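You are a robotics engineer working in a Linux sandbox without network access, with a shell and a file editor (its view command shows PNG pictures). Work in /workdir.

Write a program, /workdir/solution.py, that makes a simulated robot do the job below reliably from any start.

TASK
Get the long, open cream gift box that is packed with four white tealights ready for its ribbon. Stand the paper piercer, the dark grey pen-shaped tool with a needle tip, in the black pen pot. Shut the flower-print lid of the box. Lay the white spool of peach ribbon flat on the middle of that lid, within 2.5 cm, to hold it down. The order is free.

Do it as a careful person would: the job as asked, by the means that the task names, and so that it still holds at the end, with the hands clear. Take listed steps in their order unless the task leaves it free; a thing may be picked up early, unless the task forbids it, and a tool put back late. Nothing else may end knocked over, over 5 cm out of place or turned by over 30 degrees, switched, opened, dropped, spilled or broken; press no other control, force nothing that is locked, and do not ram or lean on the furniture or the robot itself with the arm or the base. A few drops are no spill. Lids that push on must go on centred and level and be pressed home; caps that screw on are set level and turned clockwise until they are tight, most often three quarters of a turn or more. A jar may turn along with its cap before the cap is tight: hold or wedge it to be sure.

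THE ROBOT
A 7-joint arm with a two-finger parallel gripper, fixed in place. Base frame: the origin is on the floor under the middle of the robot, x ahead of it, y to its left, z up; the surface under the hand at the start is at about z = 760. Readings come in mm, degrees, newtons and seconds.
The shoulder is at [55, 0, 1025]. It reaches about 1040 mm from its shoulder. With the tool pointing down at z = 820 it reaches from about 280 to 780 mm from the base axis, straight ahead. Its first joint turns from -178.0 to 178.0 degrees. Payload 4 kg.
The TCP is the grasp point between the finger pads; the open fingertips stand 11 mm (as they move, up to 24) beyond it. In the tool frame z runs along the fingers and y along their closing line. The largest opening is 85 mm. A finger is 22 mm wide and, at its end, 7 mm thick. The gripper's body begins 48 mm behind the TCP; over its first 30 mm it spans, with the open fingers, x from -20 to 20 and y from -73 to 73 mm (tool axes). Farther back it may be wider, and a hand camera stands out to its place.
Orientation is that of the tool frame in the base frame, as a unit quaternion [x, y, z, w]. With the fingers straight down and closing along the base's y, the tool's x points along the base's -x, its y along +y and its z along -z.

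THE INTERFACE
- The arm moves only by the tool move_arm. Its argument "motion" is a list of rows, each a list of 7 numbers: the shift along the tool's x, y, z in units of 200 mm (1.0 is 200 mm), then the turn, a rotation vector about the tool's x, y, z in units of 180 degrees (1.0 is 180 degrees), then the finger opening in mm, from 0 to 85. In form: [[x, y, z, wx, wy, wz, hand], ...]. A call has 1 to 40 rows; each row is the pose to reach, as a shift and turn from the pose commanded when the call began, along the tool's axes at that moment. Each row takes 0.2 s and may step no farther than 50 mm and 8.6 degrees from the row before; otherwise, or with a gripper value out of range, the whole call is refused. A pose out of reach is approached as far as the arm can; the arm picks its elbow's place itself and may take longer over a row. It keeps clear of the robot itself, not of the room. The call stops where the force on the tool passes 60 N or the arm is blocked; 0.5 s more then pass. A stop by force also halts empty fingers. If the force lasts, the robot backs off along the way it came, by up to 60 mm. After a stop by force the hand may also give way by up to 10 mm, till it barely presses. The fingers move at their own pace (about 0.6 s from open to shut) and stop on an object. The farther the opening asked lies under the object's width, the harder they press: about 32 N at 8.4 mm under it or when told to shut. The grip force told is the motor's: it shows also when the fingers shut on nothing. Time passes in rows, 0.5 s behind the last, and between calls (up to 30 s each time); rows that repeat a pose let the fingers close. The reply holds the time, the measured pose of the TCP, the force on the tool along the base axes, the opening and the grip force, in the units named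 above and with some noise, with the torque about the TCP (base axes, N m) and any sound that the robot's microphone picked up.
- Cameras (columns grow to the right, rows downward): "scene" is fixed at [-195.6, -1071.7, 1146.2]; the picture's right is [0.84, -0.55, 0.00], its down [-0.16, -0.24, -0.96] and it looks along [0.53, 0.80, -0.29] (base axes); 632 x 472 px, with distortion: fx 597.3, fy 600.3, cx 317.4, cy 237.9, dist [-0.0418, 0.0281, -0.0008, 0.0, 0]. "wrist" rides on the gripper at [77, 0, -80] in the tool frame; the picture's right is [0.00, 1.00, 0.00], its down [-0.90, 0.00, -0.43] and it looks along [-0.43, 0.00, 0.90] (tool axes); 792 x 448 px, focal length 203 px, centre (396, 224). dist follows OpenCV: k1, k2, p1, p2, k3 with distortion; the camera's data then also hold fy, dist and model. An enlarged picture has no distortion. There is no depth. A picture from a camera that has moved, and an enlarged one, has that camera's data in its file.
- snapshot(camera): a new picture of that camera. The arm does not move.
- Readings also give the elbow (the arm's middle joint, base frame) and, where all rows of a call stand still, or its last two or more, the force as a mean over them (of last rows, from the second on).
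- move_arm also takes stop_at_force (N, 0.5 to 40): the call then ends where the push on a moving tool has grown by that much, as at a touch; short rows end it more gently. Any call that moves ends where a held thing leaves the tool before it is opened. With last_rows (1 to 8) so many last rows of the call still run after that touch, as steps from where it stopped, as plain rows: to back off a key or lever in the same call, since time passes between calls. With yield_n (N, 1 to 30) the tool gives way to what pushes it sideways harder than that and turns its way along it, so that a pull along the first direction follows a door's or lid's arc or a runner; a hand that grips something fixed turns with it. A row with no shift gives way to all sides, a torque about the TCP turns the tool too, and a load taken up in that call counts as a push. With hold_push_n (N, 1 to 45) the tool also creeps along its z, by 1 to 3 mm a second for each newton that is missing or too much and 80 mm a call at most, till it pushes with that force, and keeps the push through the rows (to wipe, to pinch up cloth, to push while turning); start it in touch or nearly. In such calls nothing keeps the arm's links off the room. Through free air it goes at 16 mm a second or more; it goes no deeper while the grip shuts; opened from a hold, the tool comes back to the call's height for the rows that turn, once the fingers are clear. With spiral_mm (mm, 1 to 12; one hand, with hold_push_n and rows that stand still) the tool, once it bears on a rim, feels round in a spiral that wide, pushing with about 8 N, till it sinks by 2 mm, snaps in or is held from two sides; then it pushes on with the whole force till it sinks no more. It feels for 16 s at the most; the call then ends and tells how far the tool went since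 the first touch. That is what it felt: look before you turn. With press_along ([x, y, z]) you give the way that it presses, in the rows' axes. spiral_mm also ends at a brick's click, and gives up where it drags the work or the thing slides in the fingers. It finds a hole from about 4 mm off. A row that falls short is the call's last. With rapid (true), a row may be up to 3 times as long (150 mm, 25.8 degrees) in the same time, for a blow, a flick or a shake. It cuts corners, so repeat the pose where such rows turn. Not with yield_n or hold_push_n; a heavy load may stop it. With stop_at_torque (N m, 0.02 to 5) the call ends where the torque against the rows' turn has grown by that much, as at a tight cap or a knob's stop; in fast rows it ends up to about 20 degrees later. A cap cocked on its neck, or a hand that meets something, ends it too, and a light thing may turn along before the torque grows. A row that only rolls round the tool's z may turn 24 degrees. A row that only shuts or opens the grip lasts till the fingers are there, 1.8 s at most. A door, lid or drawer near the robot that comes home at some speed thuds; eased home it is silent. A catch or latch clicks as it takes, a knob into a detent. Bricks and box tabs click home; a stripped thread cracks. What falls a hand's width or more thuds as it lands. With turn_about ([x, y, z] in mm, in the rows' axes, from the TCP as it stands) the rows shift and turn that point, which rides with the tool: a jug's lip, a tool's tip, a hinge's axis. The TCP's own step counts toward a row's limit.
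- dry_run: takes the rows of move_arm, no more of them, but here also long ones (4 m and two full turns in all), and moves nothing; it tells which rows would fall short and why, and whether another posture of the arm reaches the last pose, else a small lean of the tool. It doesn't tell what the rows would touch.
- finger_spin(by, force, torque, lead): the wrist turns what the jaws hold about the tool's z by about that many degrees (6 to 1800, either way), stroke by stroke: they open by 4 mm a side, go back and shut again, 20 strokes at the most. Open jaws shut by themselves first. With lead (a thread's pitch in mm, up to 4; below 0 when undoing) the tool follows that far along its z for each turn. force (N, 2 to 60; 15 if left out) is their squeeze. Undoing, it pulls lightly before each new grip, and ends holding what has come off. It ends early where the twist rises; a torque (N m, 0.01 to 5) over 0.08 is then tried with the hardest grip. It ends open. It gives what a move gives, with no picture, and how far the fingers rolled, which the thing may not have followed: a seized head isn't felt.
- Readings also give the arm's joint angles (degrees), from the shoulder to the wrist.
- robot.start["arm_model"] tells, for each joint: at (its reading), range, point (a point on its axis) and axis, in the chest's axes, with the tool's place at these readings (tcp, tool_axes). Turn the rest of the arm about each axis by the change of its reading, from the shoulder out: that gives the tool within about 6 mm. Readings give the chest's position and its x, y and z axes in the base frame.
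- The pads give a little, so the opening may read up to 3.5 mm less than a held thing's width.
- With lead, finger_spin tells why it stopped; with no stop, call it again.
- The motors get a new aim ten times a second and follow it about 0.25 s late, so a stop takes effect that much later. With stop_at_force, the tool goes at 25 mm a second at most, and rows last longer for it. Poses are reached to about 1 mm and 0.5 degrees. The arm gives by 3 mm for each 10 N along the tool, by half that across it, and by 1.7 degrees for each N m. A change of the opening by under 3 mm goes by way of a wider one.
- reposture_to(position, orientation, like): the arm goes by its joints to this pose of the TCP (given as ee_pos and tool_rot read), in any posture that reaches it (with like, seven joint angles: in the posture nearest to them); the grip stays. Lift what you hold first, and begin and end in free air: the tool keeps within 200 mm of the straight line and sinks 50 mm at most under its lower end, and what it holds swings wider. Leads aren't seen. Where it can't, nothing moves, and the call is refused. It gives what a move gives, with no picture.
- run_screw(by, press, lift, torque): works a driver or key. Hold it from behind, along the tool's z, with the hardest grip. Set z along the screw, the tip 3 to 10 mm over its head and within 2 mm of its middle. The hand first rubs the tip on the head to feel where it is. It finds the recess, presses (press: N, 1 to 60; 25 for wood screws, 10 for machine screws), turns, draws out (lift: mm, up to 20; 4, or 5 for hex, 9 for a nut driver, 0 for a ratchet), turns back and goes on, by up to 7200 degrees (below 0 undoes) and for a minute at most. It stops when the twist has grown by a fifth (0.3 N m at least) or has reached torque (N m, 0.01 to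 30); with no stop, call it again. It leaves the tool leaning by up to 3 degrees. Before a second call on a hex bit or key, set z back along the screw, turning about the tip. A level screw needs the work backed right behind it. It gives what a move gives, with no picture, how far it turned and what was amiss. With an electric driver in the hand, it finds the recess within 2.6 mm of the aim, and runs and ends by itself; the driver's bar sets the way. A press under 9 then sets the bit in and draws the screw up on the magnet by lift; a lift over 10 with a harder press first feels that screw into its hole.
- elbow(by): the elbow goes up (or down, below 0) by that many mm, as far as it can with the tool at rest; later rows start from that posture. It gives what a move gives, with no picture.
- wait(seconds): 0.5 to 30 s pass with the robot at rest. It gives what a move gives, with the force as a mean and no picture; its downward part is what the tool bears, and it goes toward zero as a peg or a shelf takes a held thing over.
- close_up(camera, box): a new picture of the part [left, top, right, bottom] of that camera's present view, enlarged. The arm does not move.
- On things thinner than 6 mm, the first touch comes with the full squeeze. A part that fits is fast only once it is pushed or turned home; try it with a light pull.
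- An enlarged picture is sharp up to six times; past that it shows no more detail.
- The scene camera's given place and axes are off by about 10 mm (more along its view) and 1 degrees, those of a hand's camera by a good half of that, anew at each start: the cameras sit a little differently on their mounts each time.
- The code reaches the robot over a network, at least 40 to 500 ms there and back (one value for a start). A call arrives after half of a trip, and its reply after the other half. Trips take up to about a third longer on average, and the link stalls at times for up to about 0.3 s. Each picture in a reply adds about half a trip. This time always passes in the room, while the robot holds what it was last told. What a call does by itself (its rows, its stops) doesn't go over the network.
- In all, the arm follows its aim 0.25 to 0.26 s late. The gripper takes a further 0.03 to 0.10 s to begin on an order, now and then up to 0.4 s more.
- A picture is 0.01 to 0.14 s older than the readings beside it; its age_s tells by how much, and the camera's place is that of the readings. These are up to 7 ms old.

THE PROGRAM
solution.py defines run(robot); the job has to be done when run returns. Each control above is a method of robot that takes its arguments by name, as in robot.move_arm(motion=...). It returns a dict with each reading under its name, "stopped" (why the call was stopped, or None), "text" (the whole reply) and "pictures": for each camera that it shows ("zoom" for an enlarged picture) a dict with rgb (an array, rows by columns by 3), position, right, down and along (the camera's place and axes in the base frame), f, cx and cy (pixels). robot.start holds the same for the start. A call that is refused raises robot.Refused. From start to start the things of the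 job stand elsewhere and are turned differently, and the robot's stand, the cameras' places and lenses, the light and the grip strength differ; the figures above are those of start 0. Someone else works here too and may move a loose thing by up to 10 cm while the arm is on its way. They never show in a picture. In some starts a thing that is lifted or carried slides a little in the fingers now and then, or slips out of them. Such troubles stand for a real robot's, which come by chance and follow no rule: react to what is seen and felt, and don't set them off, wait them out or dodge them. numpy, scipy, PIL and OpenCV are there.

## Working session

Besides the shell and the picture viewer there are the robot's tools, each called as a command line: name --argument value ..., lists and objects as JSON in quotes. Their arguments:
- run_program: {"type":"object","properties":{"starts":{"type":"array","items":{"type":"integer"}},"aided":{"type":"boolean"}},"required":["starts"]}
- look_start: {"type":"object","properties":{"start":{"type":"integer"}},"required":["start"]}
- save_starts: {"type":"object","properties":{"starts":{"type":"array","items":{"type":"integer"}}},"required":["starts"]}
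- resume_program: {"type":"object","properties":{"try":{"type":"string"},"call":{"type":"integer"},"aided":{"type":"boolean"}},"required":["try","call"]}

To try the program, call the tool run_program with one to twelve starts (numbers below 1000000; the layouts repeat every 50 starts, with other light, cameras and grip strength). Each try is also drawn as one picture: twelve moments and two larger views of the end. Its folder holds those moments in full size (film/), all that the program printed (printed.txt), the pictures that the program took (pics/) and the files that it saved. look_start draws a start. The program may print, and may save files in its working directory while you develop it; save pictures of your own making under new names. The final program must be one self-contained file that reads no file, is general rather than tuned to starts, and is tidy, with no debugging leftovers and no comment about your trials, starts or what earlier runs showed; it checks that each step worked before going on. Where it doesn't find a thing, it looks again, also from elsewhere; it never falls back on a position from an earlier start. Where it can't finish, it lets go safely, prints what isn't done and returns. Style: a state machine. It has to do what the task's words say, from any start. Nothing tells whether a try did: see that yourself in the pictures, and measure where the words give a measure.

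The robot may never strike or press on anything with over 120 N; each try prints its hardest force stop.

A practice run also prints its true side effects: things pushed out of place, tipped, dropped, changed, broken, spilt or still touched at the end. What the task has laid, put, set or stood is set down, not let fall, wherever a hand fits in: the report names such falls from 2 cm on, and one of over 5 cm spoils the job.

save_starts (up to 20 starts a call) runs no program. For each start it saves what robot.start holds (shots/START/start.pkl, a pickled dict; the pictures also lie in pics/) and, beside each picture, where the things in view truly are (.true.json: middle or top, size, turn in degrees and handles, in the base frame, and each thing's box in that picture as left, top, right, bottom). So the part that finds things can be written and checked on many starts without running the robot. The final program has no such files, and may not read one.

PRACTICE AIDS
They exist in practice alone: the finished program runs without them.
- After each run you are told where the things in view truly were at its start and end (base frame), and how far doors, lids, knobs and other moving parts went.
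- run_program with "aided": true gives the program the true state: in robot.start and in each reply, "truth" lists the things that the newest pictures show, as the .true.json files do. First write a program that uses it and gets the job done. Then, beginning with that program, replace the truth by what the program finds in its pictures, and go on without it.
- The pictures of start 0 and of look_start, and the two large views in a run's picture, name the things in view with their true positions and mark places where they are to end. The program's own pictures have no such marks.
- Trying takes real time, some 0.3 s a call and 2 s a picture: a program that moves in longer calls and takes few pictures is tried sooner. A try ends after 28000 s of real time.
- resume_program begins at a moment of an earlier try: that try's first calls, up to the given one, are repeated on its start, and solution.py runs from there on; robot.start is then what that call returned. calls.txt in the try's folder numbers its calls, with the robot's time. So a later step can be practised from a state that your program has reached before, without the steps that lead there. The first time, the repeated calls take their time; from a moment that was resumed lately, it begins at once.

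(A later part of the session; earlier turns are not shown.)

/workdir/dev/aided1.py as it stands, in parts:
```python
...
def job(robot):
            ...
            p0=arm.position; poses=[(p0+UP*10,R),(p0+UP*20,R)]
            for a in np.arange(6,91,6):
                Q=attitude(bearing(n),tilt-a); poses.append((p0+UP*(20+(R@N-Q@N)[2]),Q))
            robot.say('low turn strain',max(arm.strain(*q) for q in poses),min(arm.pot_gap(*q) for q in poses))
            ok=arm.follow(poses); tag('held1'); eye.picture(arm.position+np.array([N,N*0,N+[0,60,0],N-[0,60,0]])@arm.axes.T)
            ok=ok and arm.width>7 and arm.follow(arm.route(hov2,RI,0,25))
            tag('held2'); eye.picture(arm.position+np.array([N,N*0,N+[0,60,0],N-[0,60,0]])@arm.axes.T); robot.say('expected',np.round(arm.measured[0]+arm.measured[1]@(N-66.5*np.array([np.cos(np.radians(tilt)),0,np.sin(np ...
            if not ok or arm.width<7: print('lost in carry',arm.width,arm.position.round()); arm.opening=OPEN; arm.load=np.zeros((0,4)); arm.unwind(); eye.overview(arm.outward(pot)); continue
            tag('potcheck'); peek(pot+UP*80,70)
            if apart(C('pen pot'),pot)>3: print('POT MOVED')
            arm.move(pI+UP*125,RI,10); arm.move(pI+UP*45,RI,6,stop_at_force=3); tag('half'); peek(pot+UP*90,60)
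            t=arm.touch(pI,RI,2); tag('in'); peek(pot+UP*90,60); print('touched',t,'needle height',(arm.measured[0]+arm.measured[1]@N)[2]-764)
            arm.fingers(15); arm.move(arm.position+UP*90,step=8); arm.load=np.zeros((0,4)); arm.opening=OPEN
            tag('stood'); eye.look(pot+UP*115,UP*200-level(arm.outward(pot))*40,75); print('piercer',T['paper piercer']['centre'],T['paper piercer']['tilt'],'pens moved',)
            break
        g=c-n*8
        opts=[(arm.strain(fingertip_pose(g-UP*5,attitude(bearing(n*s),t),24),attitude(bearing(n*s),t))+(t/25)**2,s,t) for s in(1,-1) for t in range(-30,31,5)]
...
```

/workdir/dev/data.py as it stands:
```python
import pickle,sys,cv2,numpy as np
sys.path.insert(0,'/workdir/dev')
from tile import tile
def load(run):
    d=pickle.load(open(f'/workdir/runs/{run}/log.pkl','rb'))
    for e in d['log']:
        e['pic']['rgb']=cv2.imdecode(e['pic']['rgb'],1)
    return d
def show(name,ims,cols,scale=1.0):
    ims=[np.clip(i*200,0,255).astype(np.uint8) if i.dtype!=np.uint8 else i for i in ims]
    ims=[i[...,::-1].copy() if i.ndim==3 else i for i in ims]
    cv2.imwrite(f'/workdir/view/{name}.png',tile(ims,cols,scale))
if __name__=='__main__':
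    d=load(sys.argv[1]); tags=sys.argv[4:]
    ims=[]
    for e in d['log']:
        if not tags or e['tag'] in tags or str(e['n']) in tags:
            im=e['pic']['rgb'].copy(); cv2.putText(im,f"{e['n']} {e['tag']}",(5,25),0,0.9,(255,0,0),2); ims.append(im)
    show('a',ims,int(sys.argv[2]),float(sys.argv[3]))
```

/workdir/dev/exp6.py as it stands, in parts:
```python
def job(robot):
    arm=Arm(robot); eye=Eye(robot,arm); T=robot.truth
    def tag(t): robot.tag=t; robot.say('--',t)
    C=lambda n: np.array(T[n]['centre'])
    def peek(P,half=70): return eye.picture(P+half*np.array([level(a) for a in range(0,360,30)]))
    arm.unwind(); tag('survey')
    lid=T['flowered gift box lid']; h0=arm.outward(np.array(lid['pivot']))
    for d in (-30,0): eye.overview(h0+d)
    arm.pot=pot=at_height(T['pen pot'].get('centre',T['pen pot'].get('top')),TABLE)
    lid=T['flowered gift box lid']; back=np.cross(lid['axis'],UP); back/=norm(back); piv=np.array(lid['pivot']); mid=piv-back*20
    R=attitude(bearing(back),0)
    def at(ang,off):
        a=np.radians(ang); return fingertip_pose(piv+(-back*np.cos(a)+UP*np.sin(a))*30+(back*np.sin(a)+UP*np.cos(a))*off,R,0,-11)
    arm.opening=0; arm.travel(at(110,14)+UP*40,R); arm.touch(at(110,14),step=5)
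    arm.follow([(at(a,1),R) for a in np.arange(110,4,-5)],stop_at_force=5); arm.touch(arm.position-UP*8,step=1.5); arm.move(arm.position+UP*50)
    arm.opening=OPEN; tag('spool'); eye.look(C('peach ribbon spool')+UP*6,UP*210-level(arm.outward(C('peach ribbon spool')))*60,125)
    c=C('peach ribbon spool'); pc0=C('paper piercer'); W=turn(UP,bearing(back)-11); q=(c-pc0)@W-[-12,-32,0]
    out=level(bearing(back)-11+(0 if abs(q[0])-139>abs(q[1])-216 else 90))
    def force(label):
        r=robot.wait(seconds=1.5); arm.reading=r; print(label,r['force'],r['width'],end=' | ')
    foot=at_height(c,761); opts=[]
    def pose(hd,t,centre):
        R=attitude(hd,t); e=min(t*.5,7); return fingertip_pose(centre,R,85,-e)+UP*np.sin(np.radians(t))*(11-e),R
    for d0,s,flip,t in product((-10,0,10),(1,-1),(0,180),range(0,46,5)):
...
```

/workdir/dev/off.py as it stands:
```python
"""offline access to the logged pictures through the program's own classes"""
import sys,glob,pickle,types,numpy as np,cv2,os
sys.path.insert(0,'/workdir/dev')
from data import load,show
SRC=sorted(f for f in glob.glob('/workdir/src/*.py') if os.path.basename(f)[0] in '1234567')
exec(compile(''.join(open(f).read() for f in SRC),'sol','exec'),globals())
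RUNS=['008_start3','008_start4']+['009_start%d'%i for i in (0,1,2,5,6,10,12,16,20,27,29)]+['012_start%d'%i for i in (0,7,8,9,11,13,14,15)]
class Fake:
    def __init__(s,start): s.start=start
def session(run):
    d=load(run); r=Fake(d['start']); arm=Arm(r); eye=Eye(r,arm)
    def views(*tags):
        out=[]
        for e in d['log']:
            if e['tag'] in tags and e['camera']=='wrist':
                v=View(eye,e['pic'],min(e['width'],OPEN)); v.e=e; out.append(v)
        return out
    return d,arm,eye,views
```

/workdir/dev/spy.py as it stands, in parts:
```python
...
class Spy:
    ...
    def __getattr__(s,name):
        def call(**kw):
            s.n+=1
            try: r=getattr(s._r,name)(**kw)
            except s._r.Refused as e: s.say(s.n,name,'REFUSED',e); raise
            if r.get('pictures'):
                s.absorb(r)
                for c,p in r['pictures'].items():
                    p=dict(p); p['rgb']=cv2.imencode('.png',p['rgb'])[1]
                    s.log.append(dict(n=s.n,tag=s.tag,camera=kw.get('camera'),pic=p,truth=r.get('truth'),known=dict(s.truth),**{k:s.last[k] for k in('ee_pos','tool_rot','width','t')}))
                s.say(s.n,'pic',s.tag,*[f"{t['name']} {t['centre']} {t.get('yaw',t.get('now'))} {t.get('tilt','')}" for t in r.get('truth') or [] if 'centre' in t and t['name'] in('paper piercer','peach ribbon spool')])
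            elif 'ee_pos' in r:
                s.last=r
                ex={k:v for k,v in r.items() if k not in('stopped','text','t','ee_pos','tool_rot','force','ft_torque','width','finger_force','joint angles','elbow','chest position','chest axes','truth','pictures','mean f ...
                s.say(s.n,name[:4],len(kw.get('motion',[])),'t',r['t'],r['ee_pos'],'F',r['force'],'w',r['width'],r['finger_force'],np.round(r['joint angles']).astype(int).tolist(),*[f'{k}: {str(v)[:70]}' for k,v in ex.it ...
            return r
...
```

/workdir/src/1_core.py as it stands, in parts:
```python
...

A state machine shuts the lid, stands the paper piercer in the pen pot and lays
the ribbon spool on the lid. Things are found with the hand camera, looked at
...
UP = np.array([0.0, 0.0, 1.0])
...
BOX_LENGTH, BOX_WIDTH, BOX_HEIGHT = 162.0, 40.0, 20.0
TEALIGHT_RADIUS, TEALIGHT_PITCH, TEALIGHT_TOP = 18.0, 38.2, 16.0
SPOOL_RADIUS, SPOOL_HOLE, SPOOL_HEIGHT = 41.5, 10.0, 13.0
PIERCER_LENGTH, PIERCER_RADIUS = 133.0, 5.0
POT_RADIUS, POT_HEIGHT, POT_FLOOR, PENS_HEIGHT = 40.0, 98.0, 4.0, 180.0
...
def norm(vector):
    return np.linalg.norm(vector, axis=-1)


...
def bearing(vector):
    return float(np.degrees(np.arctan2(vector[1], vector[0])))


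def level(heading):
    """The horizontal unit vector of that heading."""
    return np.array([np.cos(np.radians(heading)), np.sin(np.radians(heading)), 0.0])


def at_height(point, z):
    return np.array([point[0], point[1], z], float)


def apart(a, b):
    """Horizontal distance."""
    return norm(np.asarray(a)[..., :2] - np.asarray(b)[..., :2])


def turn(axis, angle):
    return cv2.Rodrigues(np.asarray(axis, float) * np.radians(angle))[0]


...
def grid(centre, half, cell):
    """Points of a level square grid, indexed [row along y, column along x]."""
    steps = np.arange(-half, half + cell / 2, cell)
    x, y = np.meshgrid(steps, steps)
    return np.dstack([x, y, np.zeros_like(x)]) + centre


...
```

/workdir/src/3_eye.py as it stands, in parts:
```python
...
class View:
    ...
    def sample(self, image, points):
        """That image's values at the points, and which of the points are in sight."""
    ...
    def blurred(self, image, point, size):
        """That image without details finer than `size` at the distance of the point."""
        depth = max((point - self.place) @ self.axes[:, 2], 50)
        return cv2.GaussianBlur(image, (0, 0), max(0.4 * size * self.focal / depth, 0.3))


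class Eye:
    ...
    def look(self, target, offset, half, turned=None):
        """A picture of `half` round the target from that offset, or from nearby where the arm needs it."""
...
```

```bash
cd /workdir; cat >> dev/off.py <<'EOF'
np.set_printoptions(suppress=True,precision=2,linewidth=200)
def calibrated(run,k=1):
    d,arm,eye,views=session(run); s=pickle.load(open('/tmp/cal.pkl','rb'))[run][k]
    eye.shift,eye.twist,eye.doubt=s[:3],turn(s[3:],1),0.04
    return d,arm,eye,views
def patch(c,yaw,hx,hy,cell):
    u,v=np.meshgrid(np.arange(-hx,hx+cell/2,cell),np.arange(-hy,hy+cell/2,cell))
    return np.asarray(c,float)+u[...,None]*level(yaw)+v[...,None]*level(yaw+90)
EOF
OMP_NUM_THREADS=1 timeout 550 python - <<'EOF'
import sys; sys.path.insert(0,'/workdir/dev')
from off import *
acc={}
def add(k,v,P):
    c,s=v.sample(v.colour,P); a=acc.setdefault(k,[0,0]); a[0]=a[0]+c*s[...,None]; a[1]=a[1]+s[...,None]+1e-6
for run in RUNS:
    d,arm,eye,views=calibrated(run)
    for v in views('box'):
        l=v.e['known']['flowered gift box lid']; back=np.cross(l['axis'],UP); mid=np.array(l['pivot'])-back*20
        add('open',v,patch(mid-UP*4,bearing(back)-90,100,50,.25))
    for v in views('shut'):
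        l=v.e['known']['flowered gift box lid']; back=np.cross(l['axis'],UP); mid=np.array(l['pivot'])-back*20
        add('shut',v,patch(mid,bearing(back)-90,100,50,.25))
    for v in views('piercer')[:3]:
        t=v.e['known']['paper piercer']; add('piercer',v,patch(t['centre'],t['yaw']+180,100,50,.25))
    for v in views('spool')[:3]:
        t=v.e['known']['peach ribbon spool']; add('spool',v,patch(np.array(t['centre'])+UP*6.5,0,100,50,.25))
    for v in views('pot')[:1]:
        t=v.e['known']['pen pot']; add('pot',v,patch(at_height(t['centre'],856),0,100,50,.25))
    for v in views('survey'):
        t=v.e['known']['pen pot']; add('potfoot',v,patch(at_height(t.get('centre',t.get('top')),764),bearing(np.array(t.get('centre',t.get('top')))-v.place),100,50,.25))
M={k:(a[0]/a[1]).astype(np.float32) for k,a in acc.items()}; pickle.dump(M,open('/tmp/mean.pkl','wb'))
ims=[]
for k,m in M.items():
    m=m.copy(); m[::40,::40]=(1.2,0,0); m[1::40,::40]=(1.2,0,0); m[::40,1::40]=(1.2,0,0); m[198:203,398:403]=(0,1.2,0); ims.append(m)
show('a',ims,2,1)
g=M['piercer'].mean(2); print('axis',g[200,120:700:12]); 
for x in (-60,-45,-20,0,20,35,42,50): print(x,g[168:233:4,400+4*x])
g=M['open'].mean(2); print('open across',g[80:400:8,400+76]); print('along',g[200,40:420:8])
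g=M['spool'].mean(2); print('spool',g[200,400:620:6]); g=M['pot'].mean(2); print('pot',g[200,500:590:4])
g=M['shut']; print('shut',g[80:330:8,380:420].mean((1,2))); print((g[...,0]-g[...,2])[80:330:8,380:420].mean(1))
EOF
```

```text
axis [0.82 0.74 0.67 0.72 0.75 0.76 0.69 0.49 0.42 0.42 0.42 0.42 0.42 0.42 0.42 0.42 0.42 0.42 0.42 0.42 0.42 0.42 0.42 0.42 0.43 0.43 0.43 0.43 0.43 0.43 0.43 0.42 0.46 0.65 0.74 0.74 0.73 0.71 0.71
 0.76 0.81 0.81 0.84 0.85 0.9  0.93 0.96 0.97 0.97]
-60 [0.77 0.73 0.69 0.66 0.64 0.67 0.73 0.75 0.73 0.69 0.65 0.6  0.59 0.63 0.68 0.73 0.79]
-45 [0.72 0.68 0.59 0.46 0.38 0.44 0.5  0.49 0.42 0.37 0.39 0.43 0.49 0.54 0.57 0.61 0.68]
-20 [0.72 0.69 0.6  0.47 0.39 0.45 0.49 0.48 0.42 0.38 0.36 0.33 0.34 0.4  0.5  0.56 0.63]
0 [0.72 0.69 0.6  0.49 0.39 0.43 0.48 0.47 0.42 0.39 0.37 0.34 0.34 0.39 0.49 0.55 0.62]
20 [0.74 0.71 0.66 0.56 0.42 0.41 0.45 0.46 0.43 0.4  0.38 0.36 0.38 0.45 0.51 0.56 0.63]
35 [0.78 0.74 0.71 0.68 0.66 0.67 0.71 0.75 0.74 0.72 0.67 0.58 0.52 0.51 0.56 0.63 0.71]
42 [0.86 0.83 0.8  0.78 0.76 0.73 0.68 0.67 0.68 0.65 0.61 0.58 0.59 0.62 0.67 0.74 0.81]
50 [0.93 0.93 0.91 0.88 0.87 0.87 0.86 0.84 0.81 0.8  0.8  0.8  0.8  0.81 0.85 0.9  0.92]
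open across [0.78 0.73 0.67 0.61 0.58 0.65 0.54 0.73 0.86 0.92 0.92 0.89 0.87 0.83 0.78 0.71 0.68 0.68 0.7  0.69 0.67 0.64 0.59 0.51 0.37 0.55 0.69 0.73 0.77 0.78 0.78 0.78 0.78 0.77 0.78 0.78 0.77 0.77 0.81
 0.82]
along [0.83 0.81 0.77 0.73 0.68 0.41 0.19 0.23 0.44 0.65 0.73 0.74 0.75 0.75 0.75 0.74 0.71 0.66 0.65 0.66 0.68 0.72 0.74 0.74 0.72 0.56 0.37 0.5  0.69 0.74 0.76 0.77 0.77 0.76 0.74 0.7  0.69 0.73 0.75
 0.77 0.78 0.78 0.76 0.72 0.55 0.43 0.58 0.73]
spool [0.38 0.36 0.33 0.32 0.31 0.3  0.39 0.8  0.99 0.98 0.98 0.98 0.98 0.98 0.98 0.97 0.96 0.96 0.97 0.95 0.95 0.95 0.94 0.92 0.93 0.94 0.95 0.93 0.76 0.71 0.74 0.77 0.8  0.82 0.85 0.86 0.88]
pot [0.31 0.28 0.3  0.31 0.39 0.43 0.44 0.49 0.52 0.54 0.53 0.55 0.46 0.36 0.35 0.45 0.6  0.72 0.81 0.83 0.84 0.86 0.85]
shut [0.77 0.72 0.66 0.61 0.56 0.59 0.81 0.93 0.99 0.95 0.81 0.86 0.89 0.86 0.95 0.98 0.97 0.97 0.95 0.89 0.87 0.91 0.97 0.98 0.97 0.81 0.66 0.7  0.73 0.76 0.8  0.83]
[-0.03 -0.02 -0.03 -0.02 -0.01  0.02  0.04  0.02  0.03  0.02 -0.01  0.01  0.01 -0.    0.02  0.03  0.02  0.02  0.07  0.14  0.16  0.11  0.04  0.02  0.02 -0.   -0.03 -0.03 -0.03 -0.03 -0.03 -0.03]
```

View /workdir/view/a.png

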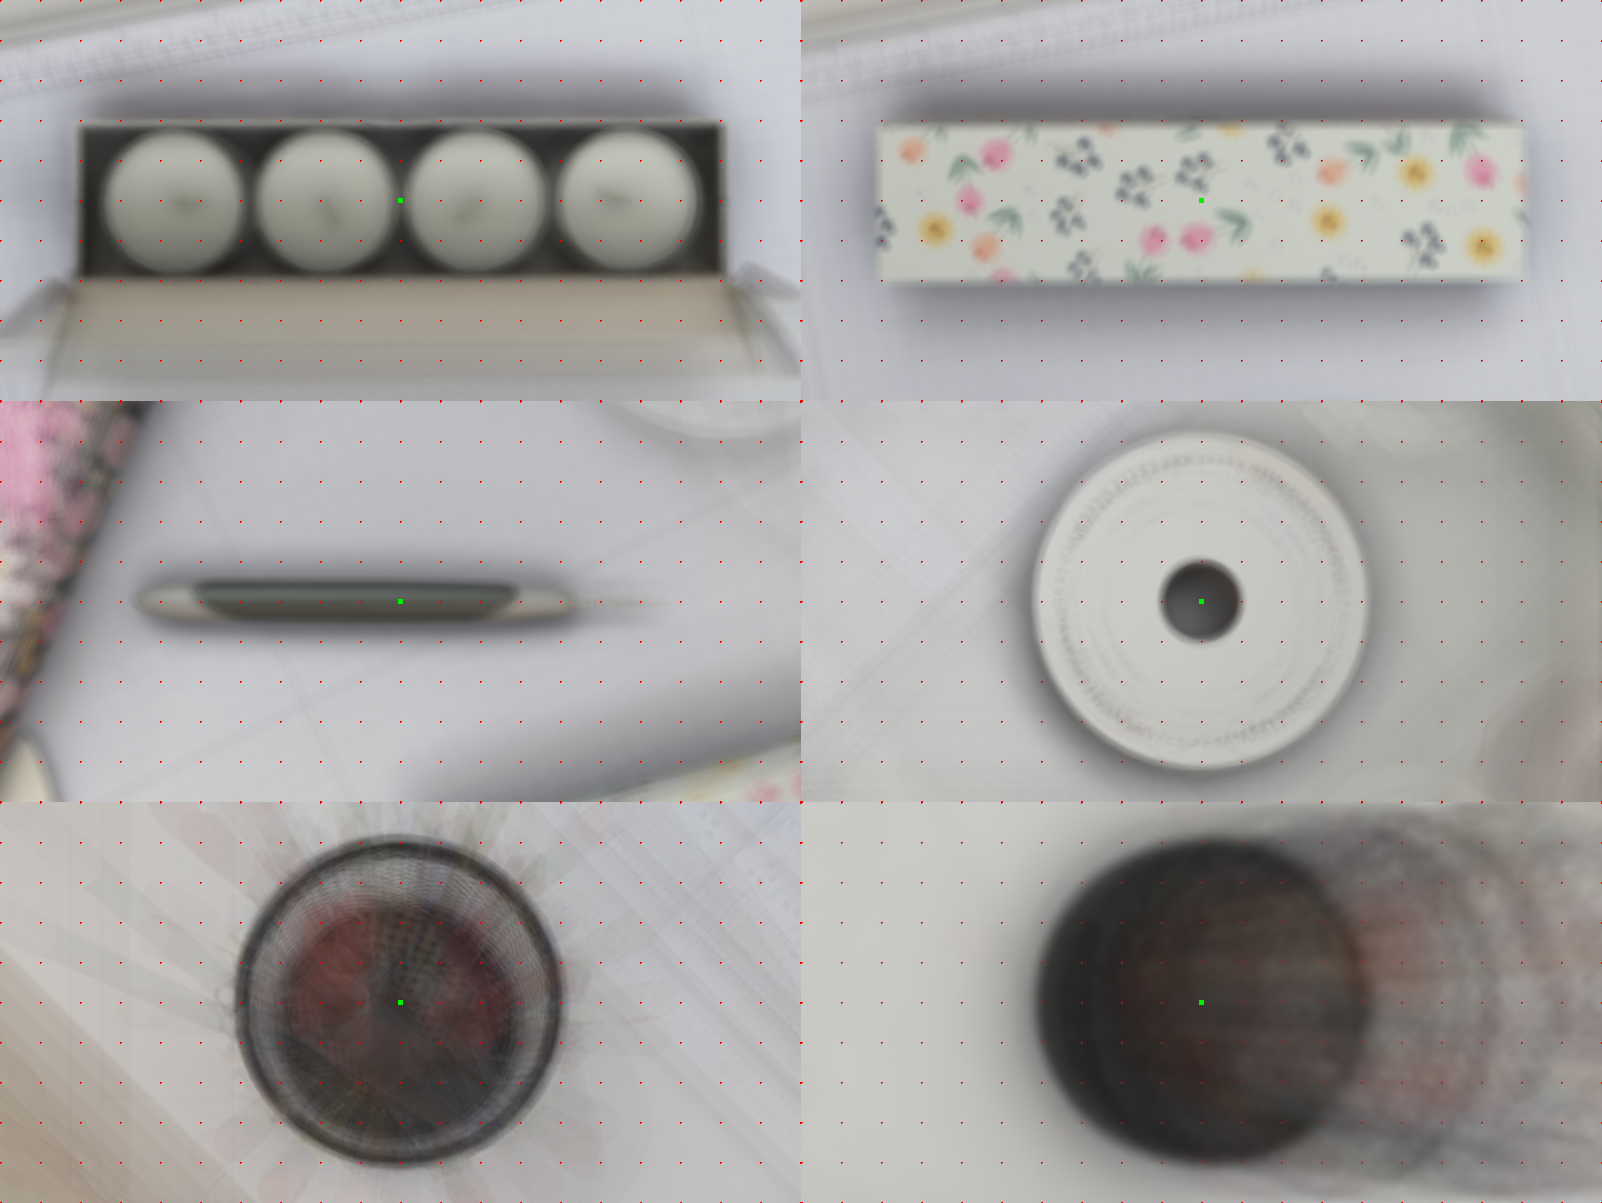

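```bash
cd /workdir; OMP_NUM_THREADS=1 python - <<'EOF'
import sys; sys.path.insert(0,'/workdir/dev')
from off import *
ims=[]
for run in ('009_start10','012_start8','009_start27'):
    d,arm,eye,views=session(run)
    for tg in ('held1','held2','potcheck','in','stood'):
        v=views(tg)[-1]; im=v.e['pic']['rgb'].copy(); cv2.putText(im,tg,(5,25),0,0.9,(255,0,0),2); ims.append(im)
ims=[ims[i+5*j] for i in range(5) for j in range(3)]
show('a',ims,3,0.6)
# in-hand truth
for run in RUNS:
    d,arm,eye,views=session(run); o=[]
    for v in views('held0','held1','held2','half','in'):
        t={t['name']:t for t in v.e['truth']}.get('paper piercer')
        if t and 'centre' in t and v.e['width']>7:
            R=Rotation.from_quat(v.e['tool_rot']).as_matrix(); q=(np.array(t['centre'])-v.e['ee_pos'])@R; o.append(np.round(q).astype(int).tolist())
    print(run,o[-5:])
EOF
```

```text
008_start3 [[18, 1, 65], [19, 1, 65], [18, 1, 65], [19, 1, 66], [18, 1, 65]]
008_start4 [[18, 0, 65], [19, 0, 65], [19, 0, 65], [19, 0, 65], [19, 0, 65]]
009_start0 [[7, 65, 425], [20, 0, 66], [19, 1, 66], [6, 72, 426], [-178, 414, 199]]
009_start1 [[25, 0, 60], [26, 0, 60], [26, 0, 60], [26, 0, 59], [25, 0, 60]]
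009_start2 [[25, 0, 60], [26, 1, 60], [25, 1, 60], [26, 1, 60], [26, 1, 60]]
009_start5 [[25, 1, 59], [26, 1, 60], [25, 1, 61], [25, 1, 59], [26, 1, 60]]
009_start6 [[19, 0, 65], [19, 0, 65], [19, -1, 65], [18, -1, 65], [18, -1, 64]]
009_start10 [[19, 0, 65], [18, 0, 65], [19, -1, 65], [19, 0, 65], [18, 0, 65]]
009_start12 [[27, 0, 61], [26, -1, 61], [28, 0, 62], [27, -1, 62], [27, 0, 63]]
009_start16 [[24, 1, 59], [25, 0, 59], [25, 1, 60], [25, 0, 59], [25, 0, 59]]
009_start20 [[25, 0, 60], [26, -1, 59], [26, 0, 60], [26, 0, 60], [26, -1, 60]]
009_start27 [[25, 1, 60], [25, 0, 60], [25, 1, 60], [25, 0, 59], [26, 1, 60]]
009_start29 [[19, 0, 66], [19, 0, 66], [20, 0, 67], [19, 0, 66], [19, 0, 67]]
012_start0 [[19, 1, 66], [20, 1, 65], [19, 1, 65], [19, 1, 65], [19, 1, 66]]
012_start7 [[19, 1, 65], [19, 1, 65], [18, 1, 66], [18, 1, 66], [19, 0, 65]]
012_start8 [[26, -1, 61], [26, -1, 60], [26, 0, 61], [26, -1, 60], [26, 0, 61]]
012_start9 [[25, 0, 60], [26, 1, 60], [25, 1, 59], [-575, 11, 1008]]
012_start11 [[18, 0, 66], [19, 0, 66], [19, 0, 65], [19, 0, 65], [18, 0, 65]]
012_start13 [[25, -1, 60], [26, 0, 60], [27, 1, 62], [27, 0, 62], [28, 0, 62]]
012_start14 [[25, 0, 60], [25, 0, 60], [25, 0, 60]]
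012_start15 [[19, -1, 66], [19, -1, 66], [19, -1, 65], [19, -1, 66], [19, -1, 65]]
```

View /workdir/view/a.png

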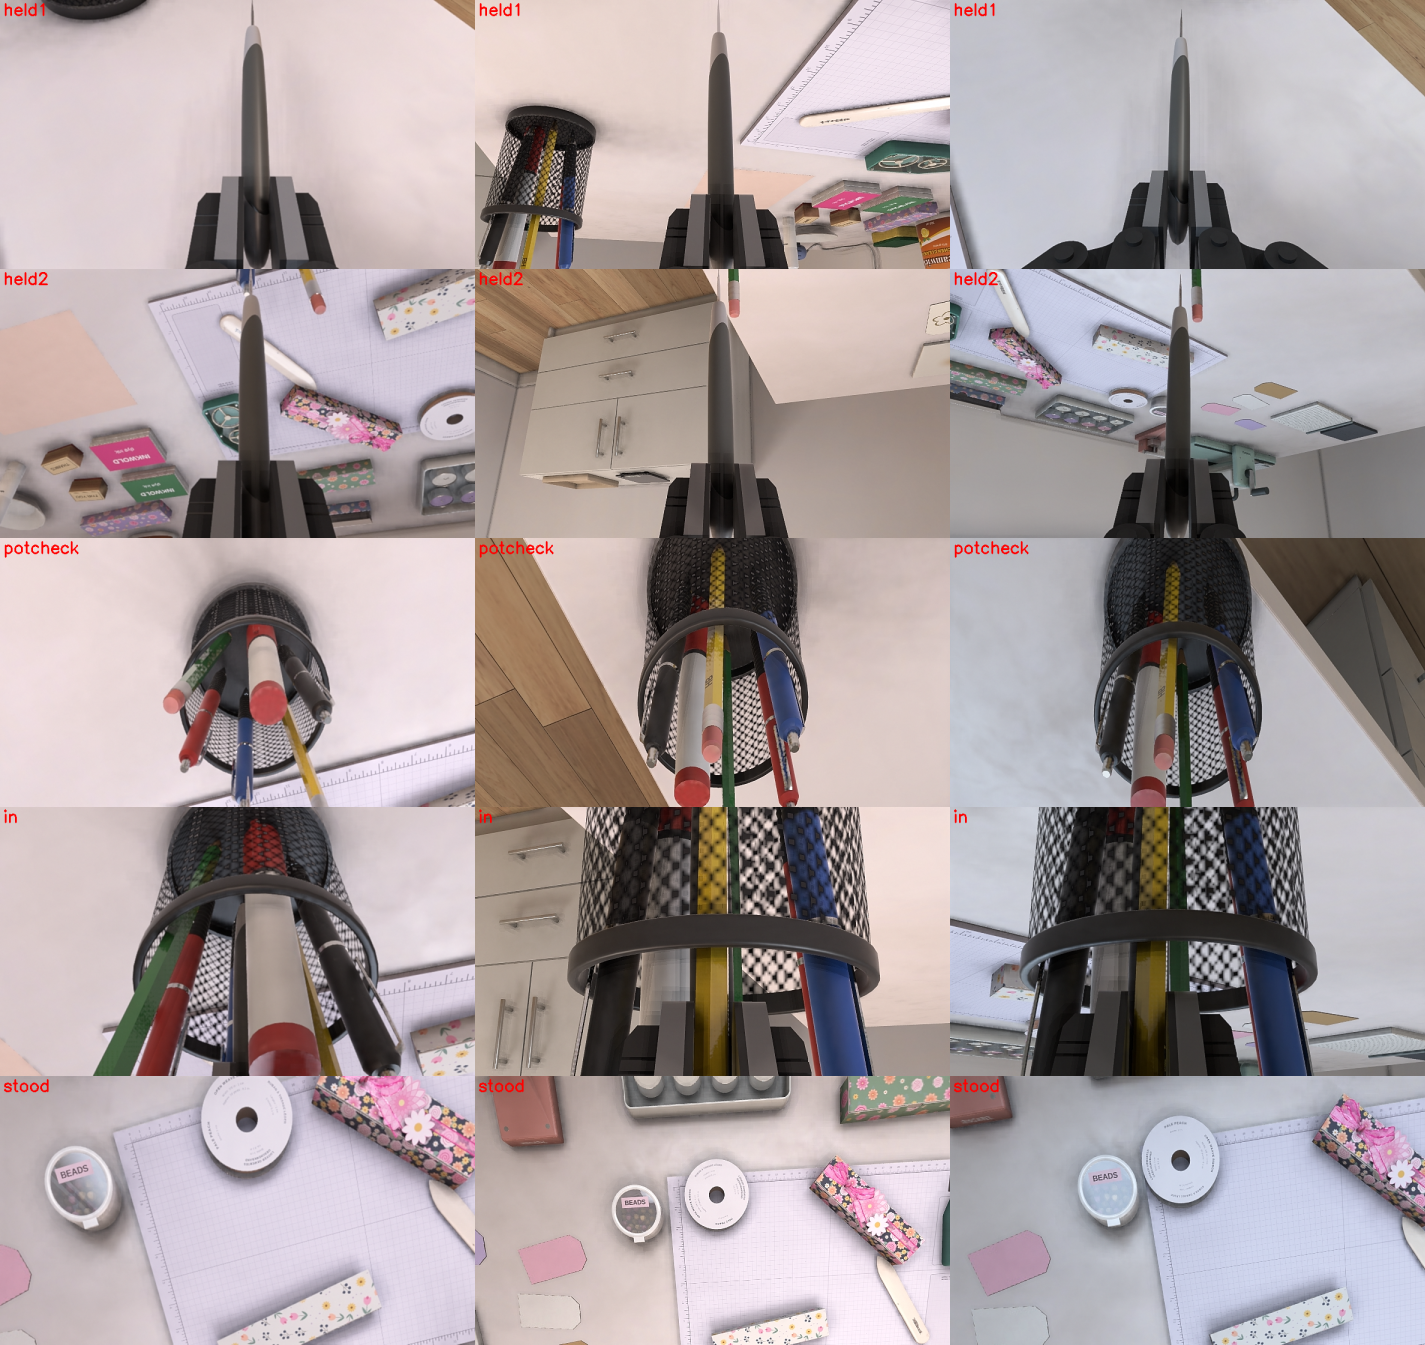

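```bash
cd /workdir; cat > src/4_find.py <<'EOF'


# --------------------------------------------------------------------------
# Finding things by their looks
# --------------------------------------------------------------------------

@dataclass(frozen=True)
class Look:
    """How a thing looks from above: a pattern of brightness on a level plane."""
    name: str
    paint: object       # brightness at (along, across); NaN where it does not matter
    half: tuple         # half the pattern's length and width
    height: float       # of the plane over the thing's foot
    mix: tuple          # the weights of red, green and blue in the brightness
    enough: float       # the least likeness, seen from near, that tells the thing

    @property
    def round(self):
        return self.half[0] == self.half[1]


@dataclass
class Sighting:
    """A thing's place: the middle of its foot, and the heading of its length."""
    foot: np.ndarray
    heading: float
    likeness: float


def paint_open_box(along, across):
    nearest = (np.clip(np.floor(along / TEALIGHT_PITCH), -2, 1) + 0.5) * TEALIGHT_PITCH
    outside = np.maximum(abs(along) - BOX_LENGTH / 2, abs(across) - BOX_WIDTH / 2)
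    return np.select([np.hypot(along - nearest, across) < TEALIGHT_RADIUS, outside < -1, outside < 7],
                     [0.78, 0.25, 0.72], np.nan)


def paint_shut_box(along, across):
    outside = np.maximum(abs(along) - BOX_LENGTH / 2, abs(across) - BOX_WIDTH / 2)
    return np.select([outside < 0, outside < 8], [1.0, 0.62], np.nan)


def paint_box_ends(along, across):
    return np.where(abs(along) > SPOOL_RADIUS + 12, paint_shut_box(along, across), np.nan)


def paint_spool(along, across):
    radius = np.hypot(along, across)
    return np.select([radius < SPOOL_HOLE, radius < 18, radius < 35, radius < SPOOL_RADIUS, radius < 47],
                     [0.35, 0.96, np.nan, 0.96, 0.68], np.nan)


def paint_piercer(along, across):
    """Its barrel alone, which looks much the same from both ends."""
    radius = np.interp(abs(along), [0, 40, 51, BARREL_LENGTH / 2], [PIERCER_RADIUS] * 2 + [4, 2])
    outside = np.hypot(np.maximum(abs(along) - BARREL_LENGTH / 2, 0), np.maximum(abs(across) - radius, 0))
    barrel = np.interp(abs(along), [33, 39], [0.38, 0.68])
    halo = np.interp(abs(along), [30, BARREL_LENGTH / 2], [0.56, 0.68])
    return np.select([outside == 0, outside < 14], [barrel, 0.92 - (0.92 - halo) * np.exp(-outside / 6)], np.nan)


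def paint_pot_foot(along, across):
    radius = np.hypot(along, across)
    return np.select([radius < POT_RADIUS + 1, radius < 55], [0.22, 0.75], np.nan)


def paint_pot_rim(along, across):
    radius = np.hypot(along, across)
    return np.select([radius < 37, radius < POT_RADIUS + 1, radius < 46], [np.nan, 0.3, 0.8], np.nan)


GREY, CREAM, RED = (1 / 3, 1 / 3, 1 / 3), (1, 1, -1), (1, 0, 0)
OPEN_BOX = Look("open gift box", paint_open_box, (90, 28), TEALIGHT_TOP, GREY, 0.6)
SHUT_BOX = Look("shut gift box", paint_shut_box, (90, 29), BOX_HEIGHT, CREAM, 0.5)
BOX_ENDS = Look("lid under the spool", paint_box_ends, (90, 29), BOX_HEIGHT, CREAM, 0.5)
SPOOL = Look("ribbon spool", paint_spool, (48, 48), SPOOL_HEIGHT, RED, 0.6)
PIERCER = Look("paper piercer", paint_piercer, (70, 20), PIERCER_RADIUS, GREY, 0.7)
POT_FOOT = Look("pen pot", paint_pot_foot, (56, 56), 4.0, GREY, 0.6)
POT_RIM = Look("pen pot", paint_pot_rim, (47, 47), POT_HEIGHT - 2, GREY, 0.5)


@lru_cache(maxsize=None)
def pattern(look, cell, heading=0.0):
    """The look's brightness on a square grid, and which cells matter."""
    points = grid(np.zeros(3), cell * np.ceil(np.hypot(*look.half) / cell), cell) @ turn(UP, heading)
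    nudges = product(np.linspace(-0.7, 0.7, 4) * cell, repeat=2)
    shades = np.mean([look.paint(points[..., 0] + a, points[..., 1] + b) for a, b in nudges], axis=0)
    return points, np.nan_to_num(shades).astype(np.float32), np.isfinite(shades)


def concordance(shades, mean, square, product_mean):
    """1 where a picture, given by its moments, has the pattern's shape, contrast and brightness."""
    spread = shades.var() + square - mean ** 2 + 0.1 * (mean - shades.mean()) ** 2
    return 2 * (product_mean - mean * shades.mean()) / spread


def search(look, views, centre, half, cell, count=1):
    """Rough sightings within `half` of the centre, the likeliest first."""
    points = grid(centre + UP * look.height, half + look.half[0], cell)
    maps = [view.sample(view.blurred(view.colour @ np.float32(look.mix), centre, cell), points)
            for view in views]
    best, headings = np.zeros(points.shape[:2], np.float32), np.zeros(points.shape[:2])
    for heading in [0.0] if look.round else np.arange(0.0, 180.0, 5.0):
        _, shades, matters = pattern(look, cell, heading)
        weights = matters.astype(np.float32) / matters.sum()
        total, witnesses = np.zeros_like(best), np.full_like(best, 0.05)
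        for image, seen in maps:
            in_sight, *moments = (
                cv2.filter2D(layer, -1, kernel, borderType=cv2.BORDER_CONSTANT)
                for layer, kernel in ((seen.astype(np.float32), weights), (image, weights),
                                      (image ** 2, weights), (image, weights * shades)))
            total += (in_sight > 0.9) * concordance(shades[matters], *moments)
            witnesses += in_sight > 0.9
        headings[total / witnesses > best] = heading
        best = np.maximum(best, total / witnesses)
    sightings = []
    for _ in range(count):
        peak = np.unravel_index(best.argmax(), best.shape)
        sightings.append(Sighting(points[peak] - UP * look.height, headings[peak], best[peak]))
        best[apart(points, points[peak]) < look.half[0]] = 0
    return sightings


def refine(look, views, rough, cell=1.0):
    """The place near a rough sighting that fits all views best; its likeness is the worst view's.

    One view cannot tell the height, which then stays as it is.
    """
    points, shades, matters = pattern(look, cell)
    points, shades = points[matters] + UP * look.height, shades[matters]
    images = [view.blurred(view.colour @ np.float32(look.mix), rough.foot, cell) for view in views]
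    free = np.eye(4)[[True, True, len(views) > 1, not look.round]]

    def likenesses(change):
        *shift, spin = change @ free
        placed = points @ turn(UP, rough.heading + spin).T + rough.foot + shift
        for view, image in zip(views, images):
            values, seen = view.sample(image, placed)
            values, wanted = values[seen], shades[seen]
            yield (concordance(wanted, values.mean(), np.mean(values ** 2), np.mean(values * wanted))
                   if seen.mean() > 0.6 else 0.0)

    change = np.zeros(len(free))
    for reach in (3.0, 1.0):
        simplex = change + reach * np.vstack([np.zeros(len(free)), np.eye(len(free))])
        change = optimize.minimize(lambda c: -sum(likenesses(c)), change, method="Nelder-Mead", options=dict(
            initial_simplex=simplex, xatol=0.05, fatol=1e-3, maxfev=200)).x
    *shift, spin = change @ free
    return Sighting(rough.foot + shift, rough.heading + spin, min(likenesses(change)))
EOF
sed -i 's/^PIERCER_LENGTH, PIERCER_RADIUS = 133.0, 5.0/PIERCER_LENGTH, BARREL_LENGTH, PIERCER_RADIUS = 133.0, 111.0, 5.0/' src/1_core.py
cat >> dev/off.py <<'EOF'
def truth(v,what):
    k=v.e['known']
    if what in('box','shut'):
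        l=k['flowered gift box lid']; back=np.cross(l['axis'],UP); back/=norm(back); return Sighting(np.array(l['pivot'])-back*20-UP*20,bearing(back),1)
    if what=='piercer':
        t=k['paper piercer']; n=level(t['yaw']+180); return Sighting(np.array(t['centre'])-n*11-UP*5,bearing(n),1)
    if what=='spool':
        t=k['peach ribbon spool']; return Sighting(np.array(t['centre'])-UP*6.3,0,1)
    t=k['pen pot']; return Sighting(at_height(t.get('centre',t.get('top')),760),0,1)
EOF
cat > /tmp/coarse.py <<'EOF'
import sys; sys.path.insert(0,'/workdir/dev')
from off import *
import time
for run in RUNS[int(sys.argv[1])::2]:
    d,arm,eye,views=session(run); vs=views('survey')[:3]; o=[]; t=time.time()
    for look,what in((OPEN_BOX,'box'),(PIERCER,'piercer'),(SPOOL,'spool'),(POT_FOOT,'pot')):
        S=search(look,vs,np.array([450,-400,763.]),600,2.5,4); T=truth(vs[-1],what)
        hit=[i for i,s in enumerate(S) if apart(s.foot,T.foot)<25]
        false=[s for i,s in enumerate(S) if i not in hit]
        o.append(f"{what} {hit} {S[hit[0]].likeness:.2f} e{apart(S[hit[0]].foot,T.foot):.0f} /{false[0].likeness:.2f}" if hit else f'{what} MISS {S[0].likeness:.2f}')
    print(run,' | '.join(o),round(time.time()-t,1),flush=True)
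EOF
export OMP_NUM_THREADS=1; (timeout 550 python /tmp/coarse.py 0 > /tmp/o0 2>&1 & timeout 550 python /tmp/coarse.py 1 > /tmp/o1 2>&1; wait); cat /tmp/o0 /tmp/o1
```

```text
008_start3 box [0] 0.63 e10 /0.33 | piercer [0] 0.80 e8 /0.74 | spool [0] 0.78 e10 /0.42 | pot [0] 0.72 e8 /0.56 8.4
009_start0 box [0] 0.64 e3 /0.29 | piercer [0] 0.74 e6 /0.71 | spool [0] 0.80 e5 /0.43 | pot [0] 0.76 e3 /0.57 8.3
009_start2 box [0] 0.58 e3 /0.28 | piercer [0] 0.76 e5 /0.72 | spool [0] 0.77 e2 /0.40 | pot [0] 0.79 e6 /0.54 9.4
009_start6 box [0] 0.72 e8 /0.32 | piercer [0] 0.80 e10 /0.76 | spool [0] 0.78 e9 /0.38 | pot [0] 0.70 e6 /0.55 9.3
009_start12 box [0] 0.67 e6 /0.28 | piercer [0] 0.78 e8 /0.75 | spool [0] 0.85 e5 /0.39 | pot [0] 0.72 e3 /0.55 9.5
009_start20 box [0] 0.68 e5 /0.28 | piercer [0] 0.73 e5 /0.67 | spool [0] 0.71 e5 /0.39 | pot [0] 0.73 e4 /0.55 10.0
009_start29 box [0] 0.39 e7 /0.36 | piercer MISS 0.69 | spool [0] 0.49 e9 /0.41 | pot [0] 0.72 e10 /0.55 9.2
012_start7 box [0] 0.55 e5 /0.28 | piercer [2] 0.68 e4 /0.77 | spool [0] 0.76 e5 /0.43 | pot [0] 0.73 e4 /0.51 9.1
012_start9 box [0] 0.68 e5 /0.29 | piercer [0] 0.82 e5 /0.70 | spool [0] 0.74 e8 /0.40 | pot [0] 0.84 e4 /0.56 9.4
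012_start13 box [0] 0.36 e3 /0.33 | piercer MISS 0.76 | spool [0] 0.64 e5 /0.44 | pot [0] 0.60 e3 /0.53 9.2
012_start15 box [0] 0.37 e9 /0.27 | piercer [1] 0.71 e10 /0.72 | spool [0] 0.50 e17 /0.42 | pot [0] 0.67 e8 /0.48 9.2
008_start4 box [0] 0.47 e4 /0.30 | piercer [0] 0.76 e9 /0.68 | spool [0] 0.56 e5 /0.42 | pot [0] 0.72 e7 /0.57 8.5
009_start1 box [0] 0.51 e7 /0.28 | piercer MISS 0.76 | spool [0] 0.58 e4 /0.40 | pot [0] 0.70 e5 /0.50 8.3
009_start5 box [0] 0.72 e3 /0.32 | piercer [0] 0.82 e3 /0.71 | spool [0] 0.81 e3 /0.44 | pot [0] 0.76 e3 /0.55 9.5
009_start10 box [0] 0.46 e6 /0.30 | piercer [0] 0.74 e9 /0.74 | spool [0] 0.53 e14 /0.39 | pot [0] 0.66 e8 /0.55 9.6
009_start16 box [0] 0.55 e15 /0.33 | piercer MISS 0.67 | spool [0] 0.61 e16 /0.42 | pot [0] 0.79 e16 /0.56 9.7
009_start27 box [2] 0.27 e2 /0.30 | piercer [1] 0.68 e7 /0.71 | spool [0] 0.47 e4 /0.42 | pot [0] 0.63 e9 /0.54 10.1
012_start0 box [0] 0.65 e3 /0.30 | piercer [0] 0.76 e6 /0.72 | spool [0] 0.80 e5 /0.43 | pot [0] 0.76 e3 /0.56 9.2
012_start8 box [0] 0.61 e6 /0.31 | piercer [0] 0.75 e6 /0.73 | spool [0] 0.72 e7 /0.40 | pot [0] 0.75 e2 /0.55 9.3
012_start11 box [0] 0.65 e14 /0.30 | piercer [0] 0.79 e18 /0.76 | spool [0] 0.78 e15 /0.43 | pot [0] 0.76 e12 /0.58 9.4
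012_start14 box [0] 0.35 e10 /0.27 | piercer [1] 0.71 e11 /0.74 | spool [0] 0.49 e10 /0.42 | pot [0] 0.67 e13 /0.52 9.2
```

```bash
cd /workdir; cat > /tmp/coarse2.py <<'EOF'
import sys; sys.path.insert(0,'/workdir/dev')
from off import *
ims=[]
for run in RUNS[int(sys.argv[1])::2]:
    d,arm,eye,views=calibrated(run,0); vs=views('survey')[:3]; o=[]
    for look,what,cell in((OPEN_BOX,'box',2.5),(PIERCER,'piercer',2),(SPOOL,'spool',2.5),(POT_FOOT,'pot',2.5)):
        S=search(look,vs,np.array([450,-400,763.]),600,cell,4); T=truth(vs[-1],what)
        hit=[i for i,s in enumerate(S) if apart(s.foot,T.foot)<25]
        false=[s for i,s in enumerate(S) if i not in hit]
        o.append(f"{what} {hit} {S[hit[0]].likeness:.2f} e{apart(S[hit[0]].foot,T.foot):.0f} /{false[0].likeness:.2f}" if hit else f'{what} MISS {S[0].likeness:.2f}')
        if what=='piercer' and len(ims)<18:
            for s in [T]+false[:2]:
                P=patch(s.foot+UP*5,s.heading,100,50,1); c,m=max((v.sample(v.colour,P) for v in vs),key=lambda x:x[1].sum()); ims.append(c)
    print(run,' | '.join(o),flush=True)
if sys.argv[1]=='0': show('a',ims,6,1.2)
EOF
export OMP_NUM_THREADS=1; (timeout 550 python /tmp/coarse2.py 0 > /tmp/o0 2>&1 & timeout 550 python /tmp/coarse2.py 1 > /tmp/o1 2>&1; wait); cat /tmp/o0 /tmp/o1
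```

```text
008_start3 box [0] 0.73 e2 /0.34 | piercer [0] 0.82 e2 /0.75 | spool [0] 0.79 e5 /0.43 | pot [0] 0.74 e1 /0.56
009_start0 box [0] 0.73 e1 /0.30 | piercer [0] 0.82 e3 /0.75 | spool [0] 0.82 e2 /0.40 | pot [0] 0.76 e0 /0.58
009_start2 box [0] 0.70 e1 /0.28 | piercer [0] 0.78 e2 /0.74 | spool [0] 0.83 e1 /0.40 | pot [0] 0.80 e1 /0.54
009_start6 box [0] 0.73 e3 /0.34 | piercer [0] 0.81 e4 /0.76 | spool [0] 0.85 e4 /0.42 | pot [0] 0.70 e1 /0.56
009_start12 box [0] 0.73 e1 /0.28 | piercer [0] 0.81 e2 /0.76 | spool [0] 0.84 e1 /0.40 | pot [0] 0.73 e1 /0.55
009_start20 box [0] 0.71 e1 /0.28 | piercer [0] 0.80 e2 /0.75 | spool [0] 0.83 e3 /0.39 | pot [0] 0.73 e1 /0.55
009_start29 box [0] 0.75 e2 /0.36 | piercer [0] 0.81 e4 /0.74 | spool [0] 0.84 e2 /0.42 | pot [0] 0.73 e3 /0.56
012_start7 box [0] 0.67 e3 /0.27 | piercer [0] 0.78 e2 /0.76 | spool [0] 0.86 e2 /0.42 | pot [0] 0.78 e1 /0.53
012_start9 box [0] 0.75 e3 /0.29 | piercer [0] 0.82 e6 /0.70 | spool [0] 0.77 e5 /0.39 | pot [0] 0.84 e5 /0.56
012_start13 box [0] 0.70 e1 /0.33 | piercer [0] 0.81 e1 /0.76 | spool [0] 0.82 e0 /0.45 | pot [0] 0.74 e0 /0.55
012_start15 box [0] 0.71 e1 /0.27 | piercer [0] 0.80 e2 /0.75 | spool [0] 0.83 e1 /0.42 | pot [0] 0.78 e1 /0.50
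008_start4 box [0] 0.72 e2 /0.34 | piercer [0] 0.81 e5 /0.75 | spool [0] 0.78 e3 /0.41 | pot [0] 0.73 e2 /0.56
009_start1 box [0] 0.73 e2 /0.28 | piercer [0] 0.80 e2 /0.77 | spool [0] 0.81 e2 /0.41 | pot [0] 0.74 e3 /0.52
009_start5 box [0] 0.74 e2 /0.32 | piercer [0] 0.80 e1 /0.72 | spool [0] 0.77 e2 /0.43 | pot [0] 0.77 e1 /0.55
009_start10 box [0] 0.74 e1 /0.29 | piercer [0] 0.81 e3 /0.76 | spool [0] 0.82 e1 /0.42 | pot [0] 0.75 e1 /0.55
009_start16 box [0] 0.61 e2 /0.35 | piercer [0] 0.76 e2 /0.67 | spool [0] 0.70 e5 /0.44 | pot [0] 0.78 e3 /0.55
009_start27 box [0] 0.64 e2 /0.33 | piercer [0] 0.81 e3 /0.75 | spool [0] 0.77 e5 /0.41 | pot [0] 0.67 e3 /0.53
012_start0 box [0] 0.73 e1 /0.30 | piercer [0] 0.82 e2 /0.76 | spool [0] 0.82 e1 /0.40 | pot [0] 0.76 e0 /0.56
012_start8 box [0] 0.74 e1 /0.34 | piercer [0] 0.81 e1 /0.71 | spool [0] 0.83 e1 /0.41 | pot [0] 0.76 e1 /0.55
012_start11 box [0] 0.66 e1 /0.31 | piercer [0] 0.81 e4 /0.73 | spool [0] 0.82 e0 /0.40 | pot [0] 0.75 e4 /0.57
012_start14 box [0] 0.69 e1 /0.28 | piercer [0] 0.79 e2 /0.75 | spool [0] 0.83 e2 /0.40 | pot [0] 0.79 e3 /0.53
```

View /workdir/view/a.png

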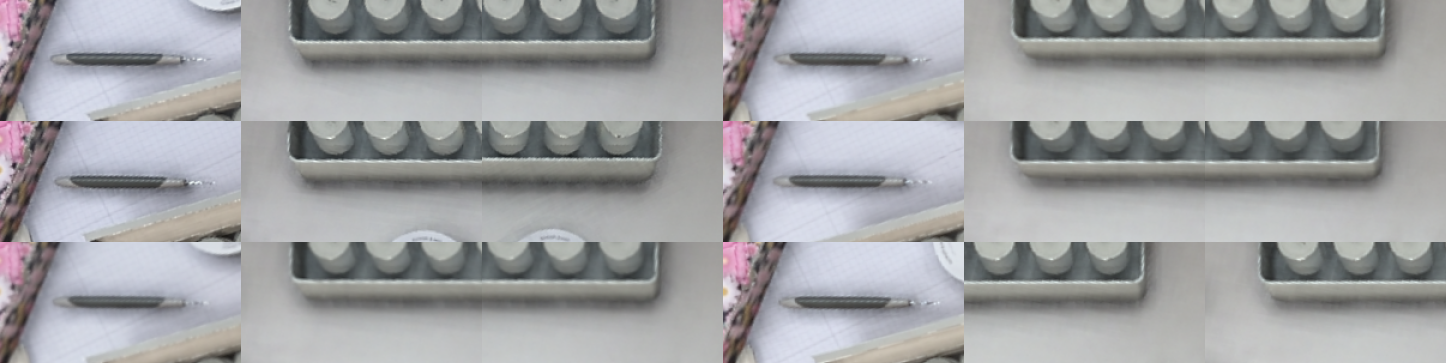

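```bash
cd /workdir; cat > /tmp/pv.py <<'EOF'
import sys; sys.path.insert(0,'/workdir/dev')
from off import *
import off
def mk(out,halo0,top,ends,dark):
    def paint(along, across):
        radius = np.interp(abs(along), [0, 40, 51, BARREL_LENGTH / 2], [PIERCER_RADIUS] * 2 + [4, 2])
        outside = np.hypot(np.maximum(abs(along) - BARREL_LENGTH / 2, 0), np.maximum(abs(across) - radius, 0))
        barrel = np.interp(abs(along), [33, 39], [dark, 0.68])
        halo = np.interp(abs(along), [30, BARREL_LENGTH / 2], [halo0, halo0+.12])
        return np.select([outside == 0, (outside < out)|((abs(across)<6)&(outside<ends))], [barrel, top - (top - halo) * np.exp(-outside / 6)], np.nan)
    return Look('p',paint,(56+max(out,ends),20),5,GREY,.7)
V={'a':mk(14,.56,.92,0,.38),'b':mk(6,.6,.92,12,.38),'c':mk(6,.7,.92,12,.35),'d':mk(4,.7,.92,14,.35),'e':mk(8,.8,.85,14,.35),'f':mk(5,.8,.85,18,.33)}
res={k:[] for k in V}
for run in RUNS[int(sys.argv[1])::4]:
    d,arm,eye,views=calibrated(run,0); vs=views('survey')[:3]; T=truth(vs[-1],'piercer')
    for k,look in V.items():
        S=search(look,vs,at_height(T.foot,763),400,2,3)
        res[k].append((max([s.likeness for s in S if apart(s.foot,T.foot)<25]+[0]),max(s.likeness for s in S if apart(s.foot,T.foot)>25)))
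for k in V: r=np.array(res[k]); print(k,r[:,0],r[:,1])
EOF
export OMP_NUM_THREADS=1; (timeout 550 python /tmp/pv.py 0 > /tmp/o0 2>&1 & timeout 550 python /tmp/pv.py 1 > /tmp/o1 2>&1; wait); cat /tmp/o0 /tmp/o1
```

```text
a [0.82 0.78 0.81 0.82 0.82 0.8 ] [0.75 0.75 0.76 0.75 0.7  0.75]
b [0.   0.7  0.74 0.75 0.75 0.74] [0.79 0.76 0.75 0.77 0.77 0.77]
c [0.77 0.71 0.75 0.76 0.75 0.75] [0.75 0.71 0.69 0.71 0.72 0.72]
d [0.   0.   0.72 0.75 0.73 0.74] [0.83 0.83 0.75 0.76 0.82 0.75]
e [0.77 0.71 0.75 0.77 0.76 0.76] [0.7  0.68 0.66 0.68 0.67 0.7 ]
f [0.75 0.68 0.71 0.73 0.72 0.73] [0.73 0.68 0.66 0.68 0.68 0.69]
a [0.81 0.8  0.76 0.82 0.81] [0.74 0.72 0.67 0.75 0.73]
b [0.74 0.   0.   0.75 0.  ] [0.78 0.78 0.77 0.76 0.77]
c [0.74 0.74 0.66 0.75 0.74] [0.72 0.73 0.72 0.7  0.72]
d [0.73 0.   0.   0.74 0.  ] [0.77 0.77 0.77 0.76 0.77]
e [0.75 0.75 0.68 0.76 0.75] [0.68 0.68 0.66 0.68 0.68]
f [0.71 0.71 0.64 0.72 0.71] [0.68 0.7  0.69 0.68 0.68]
```

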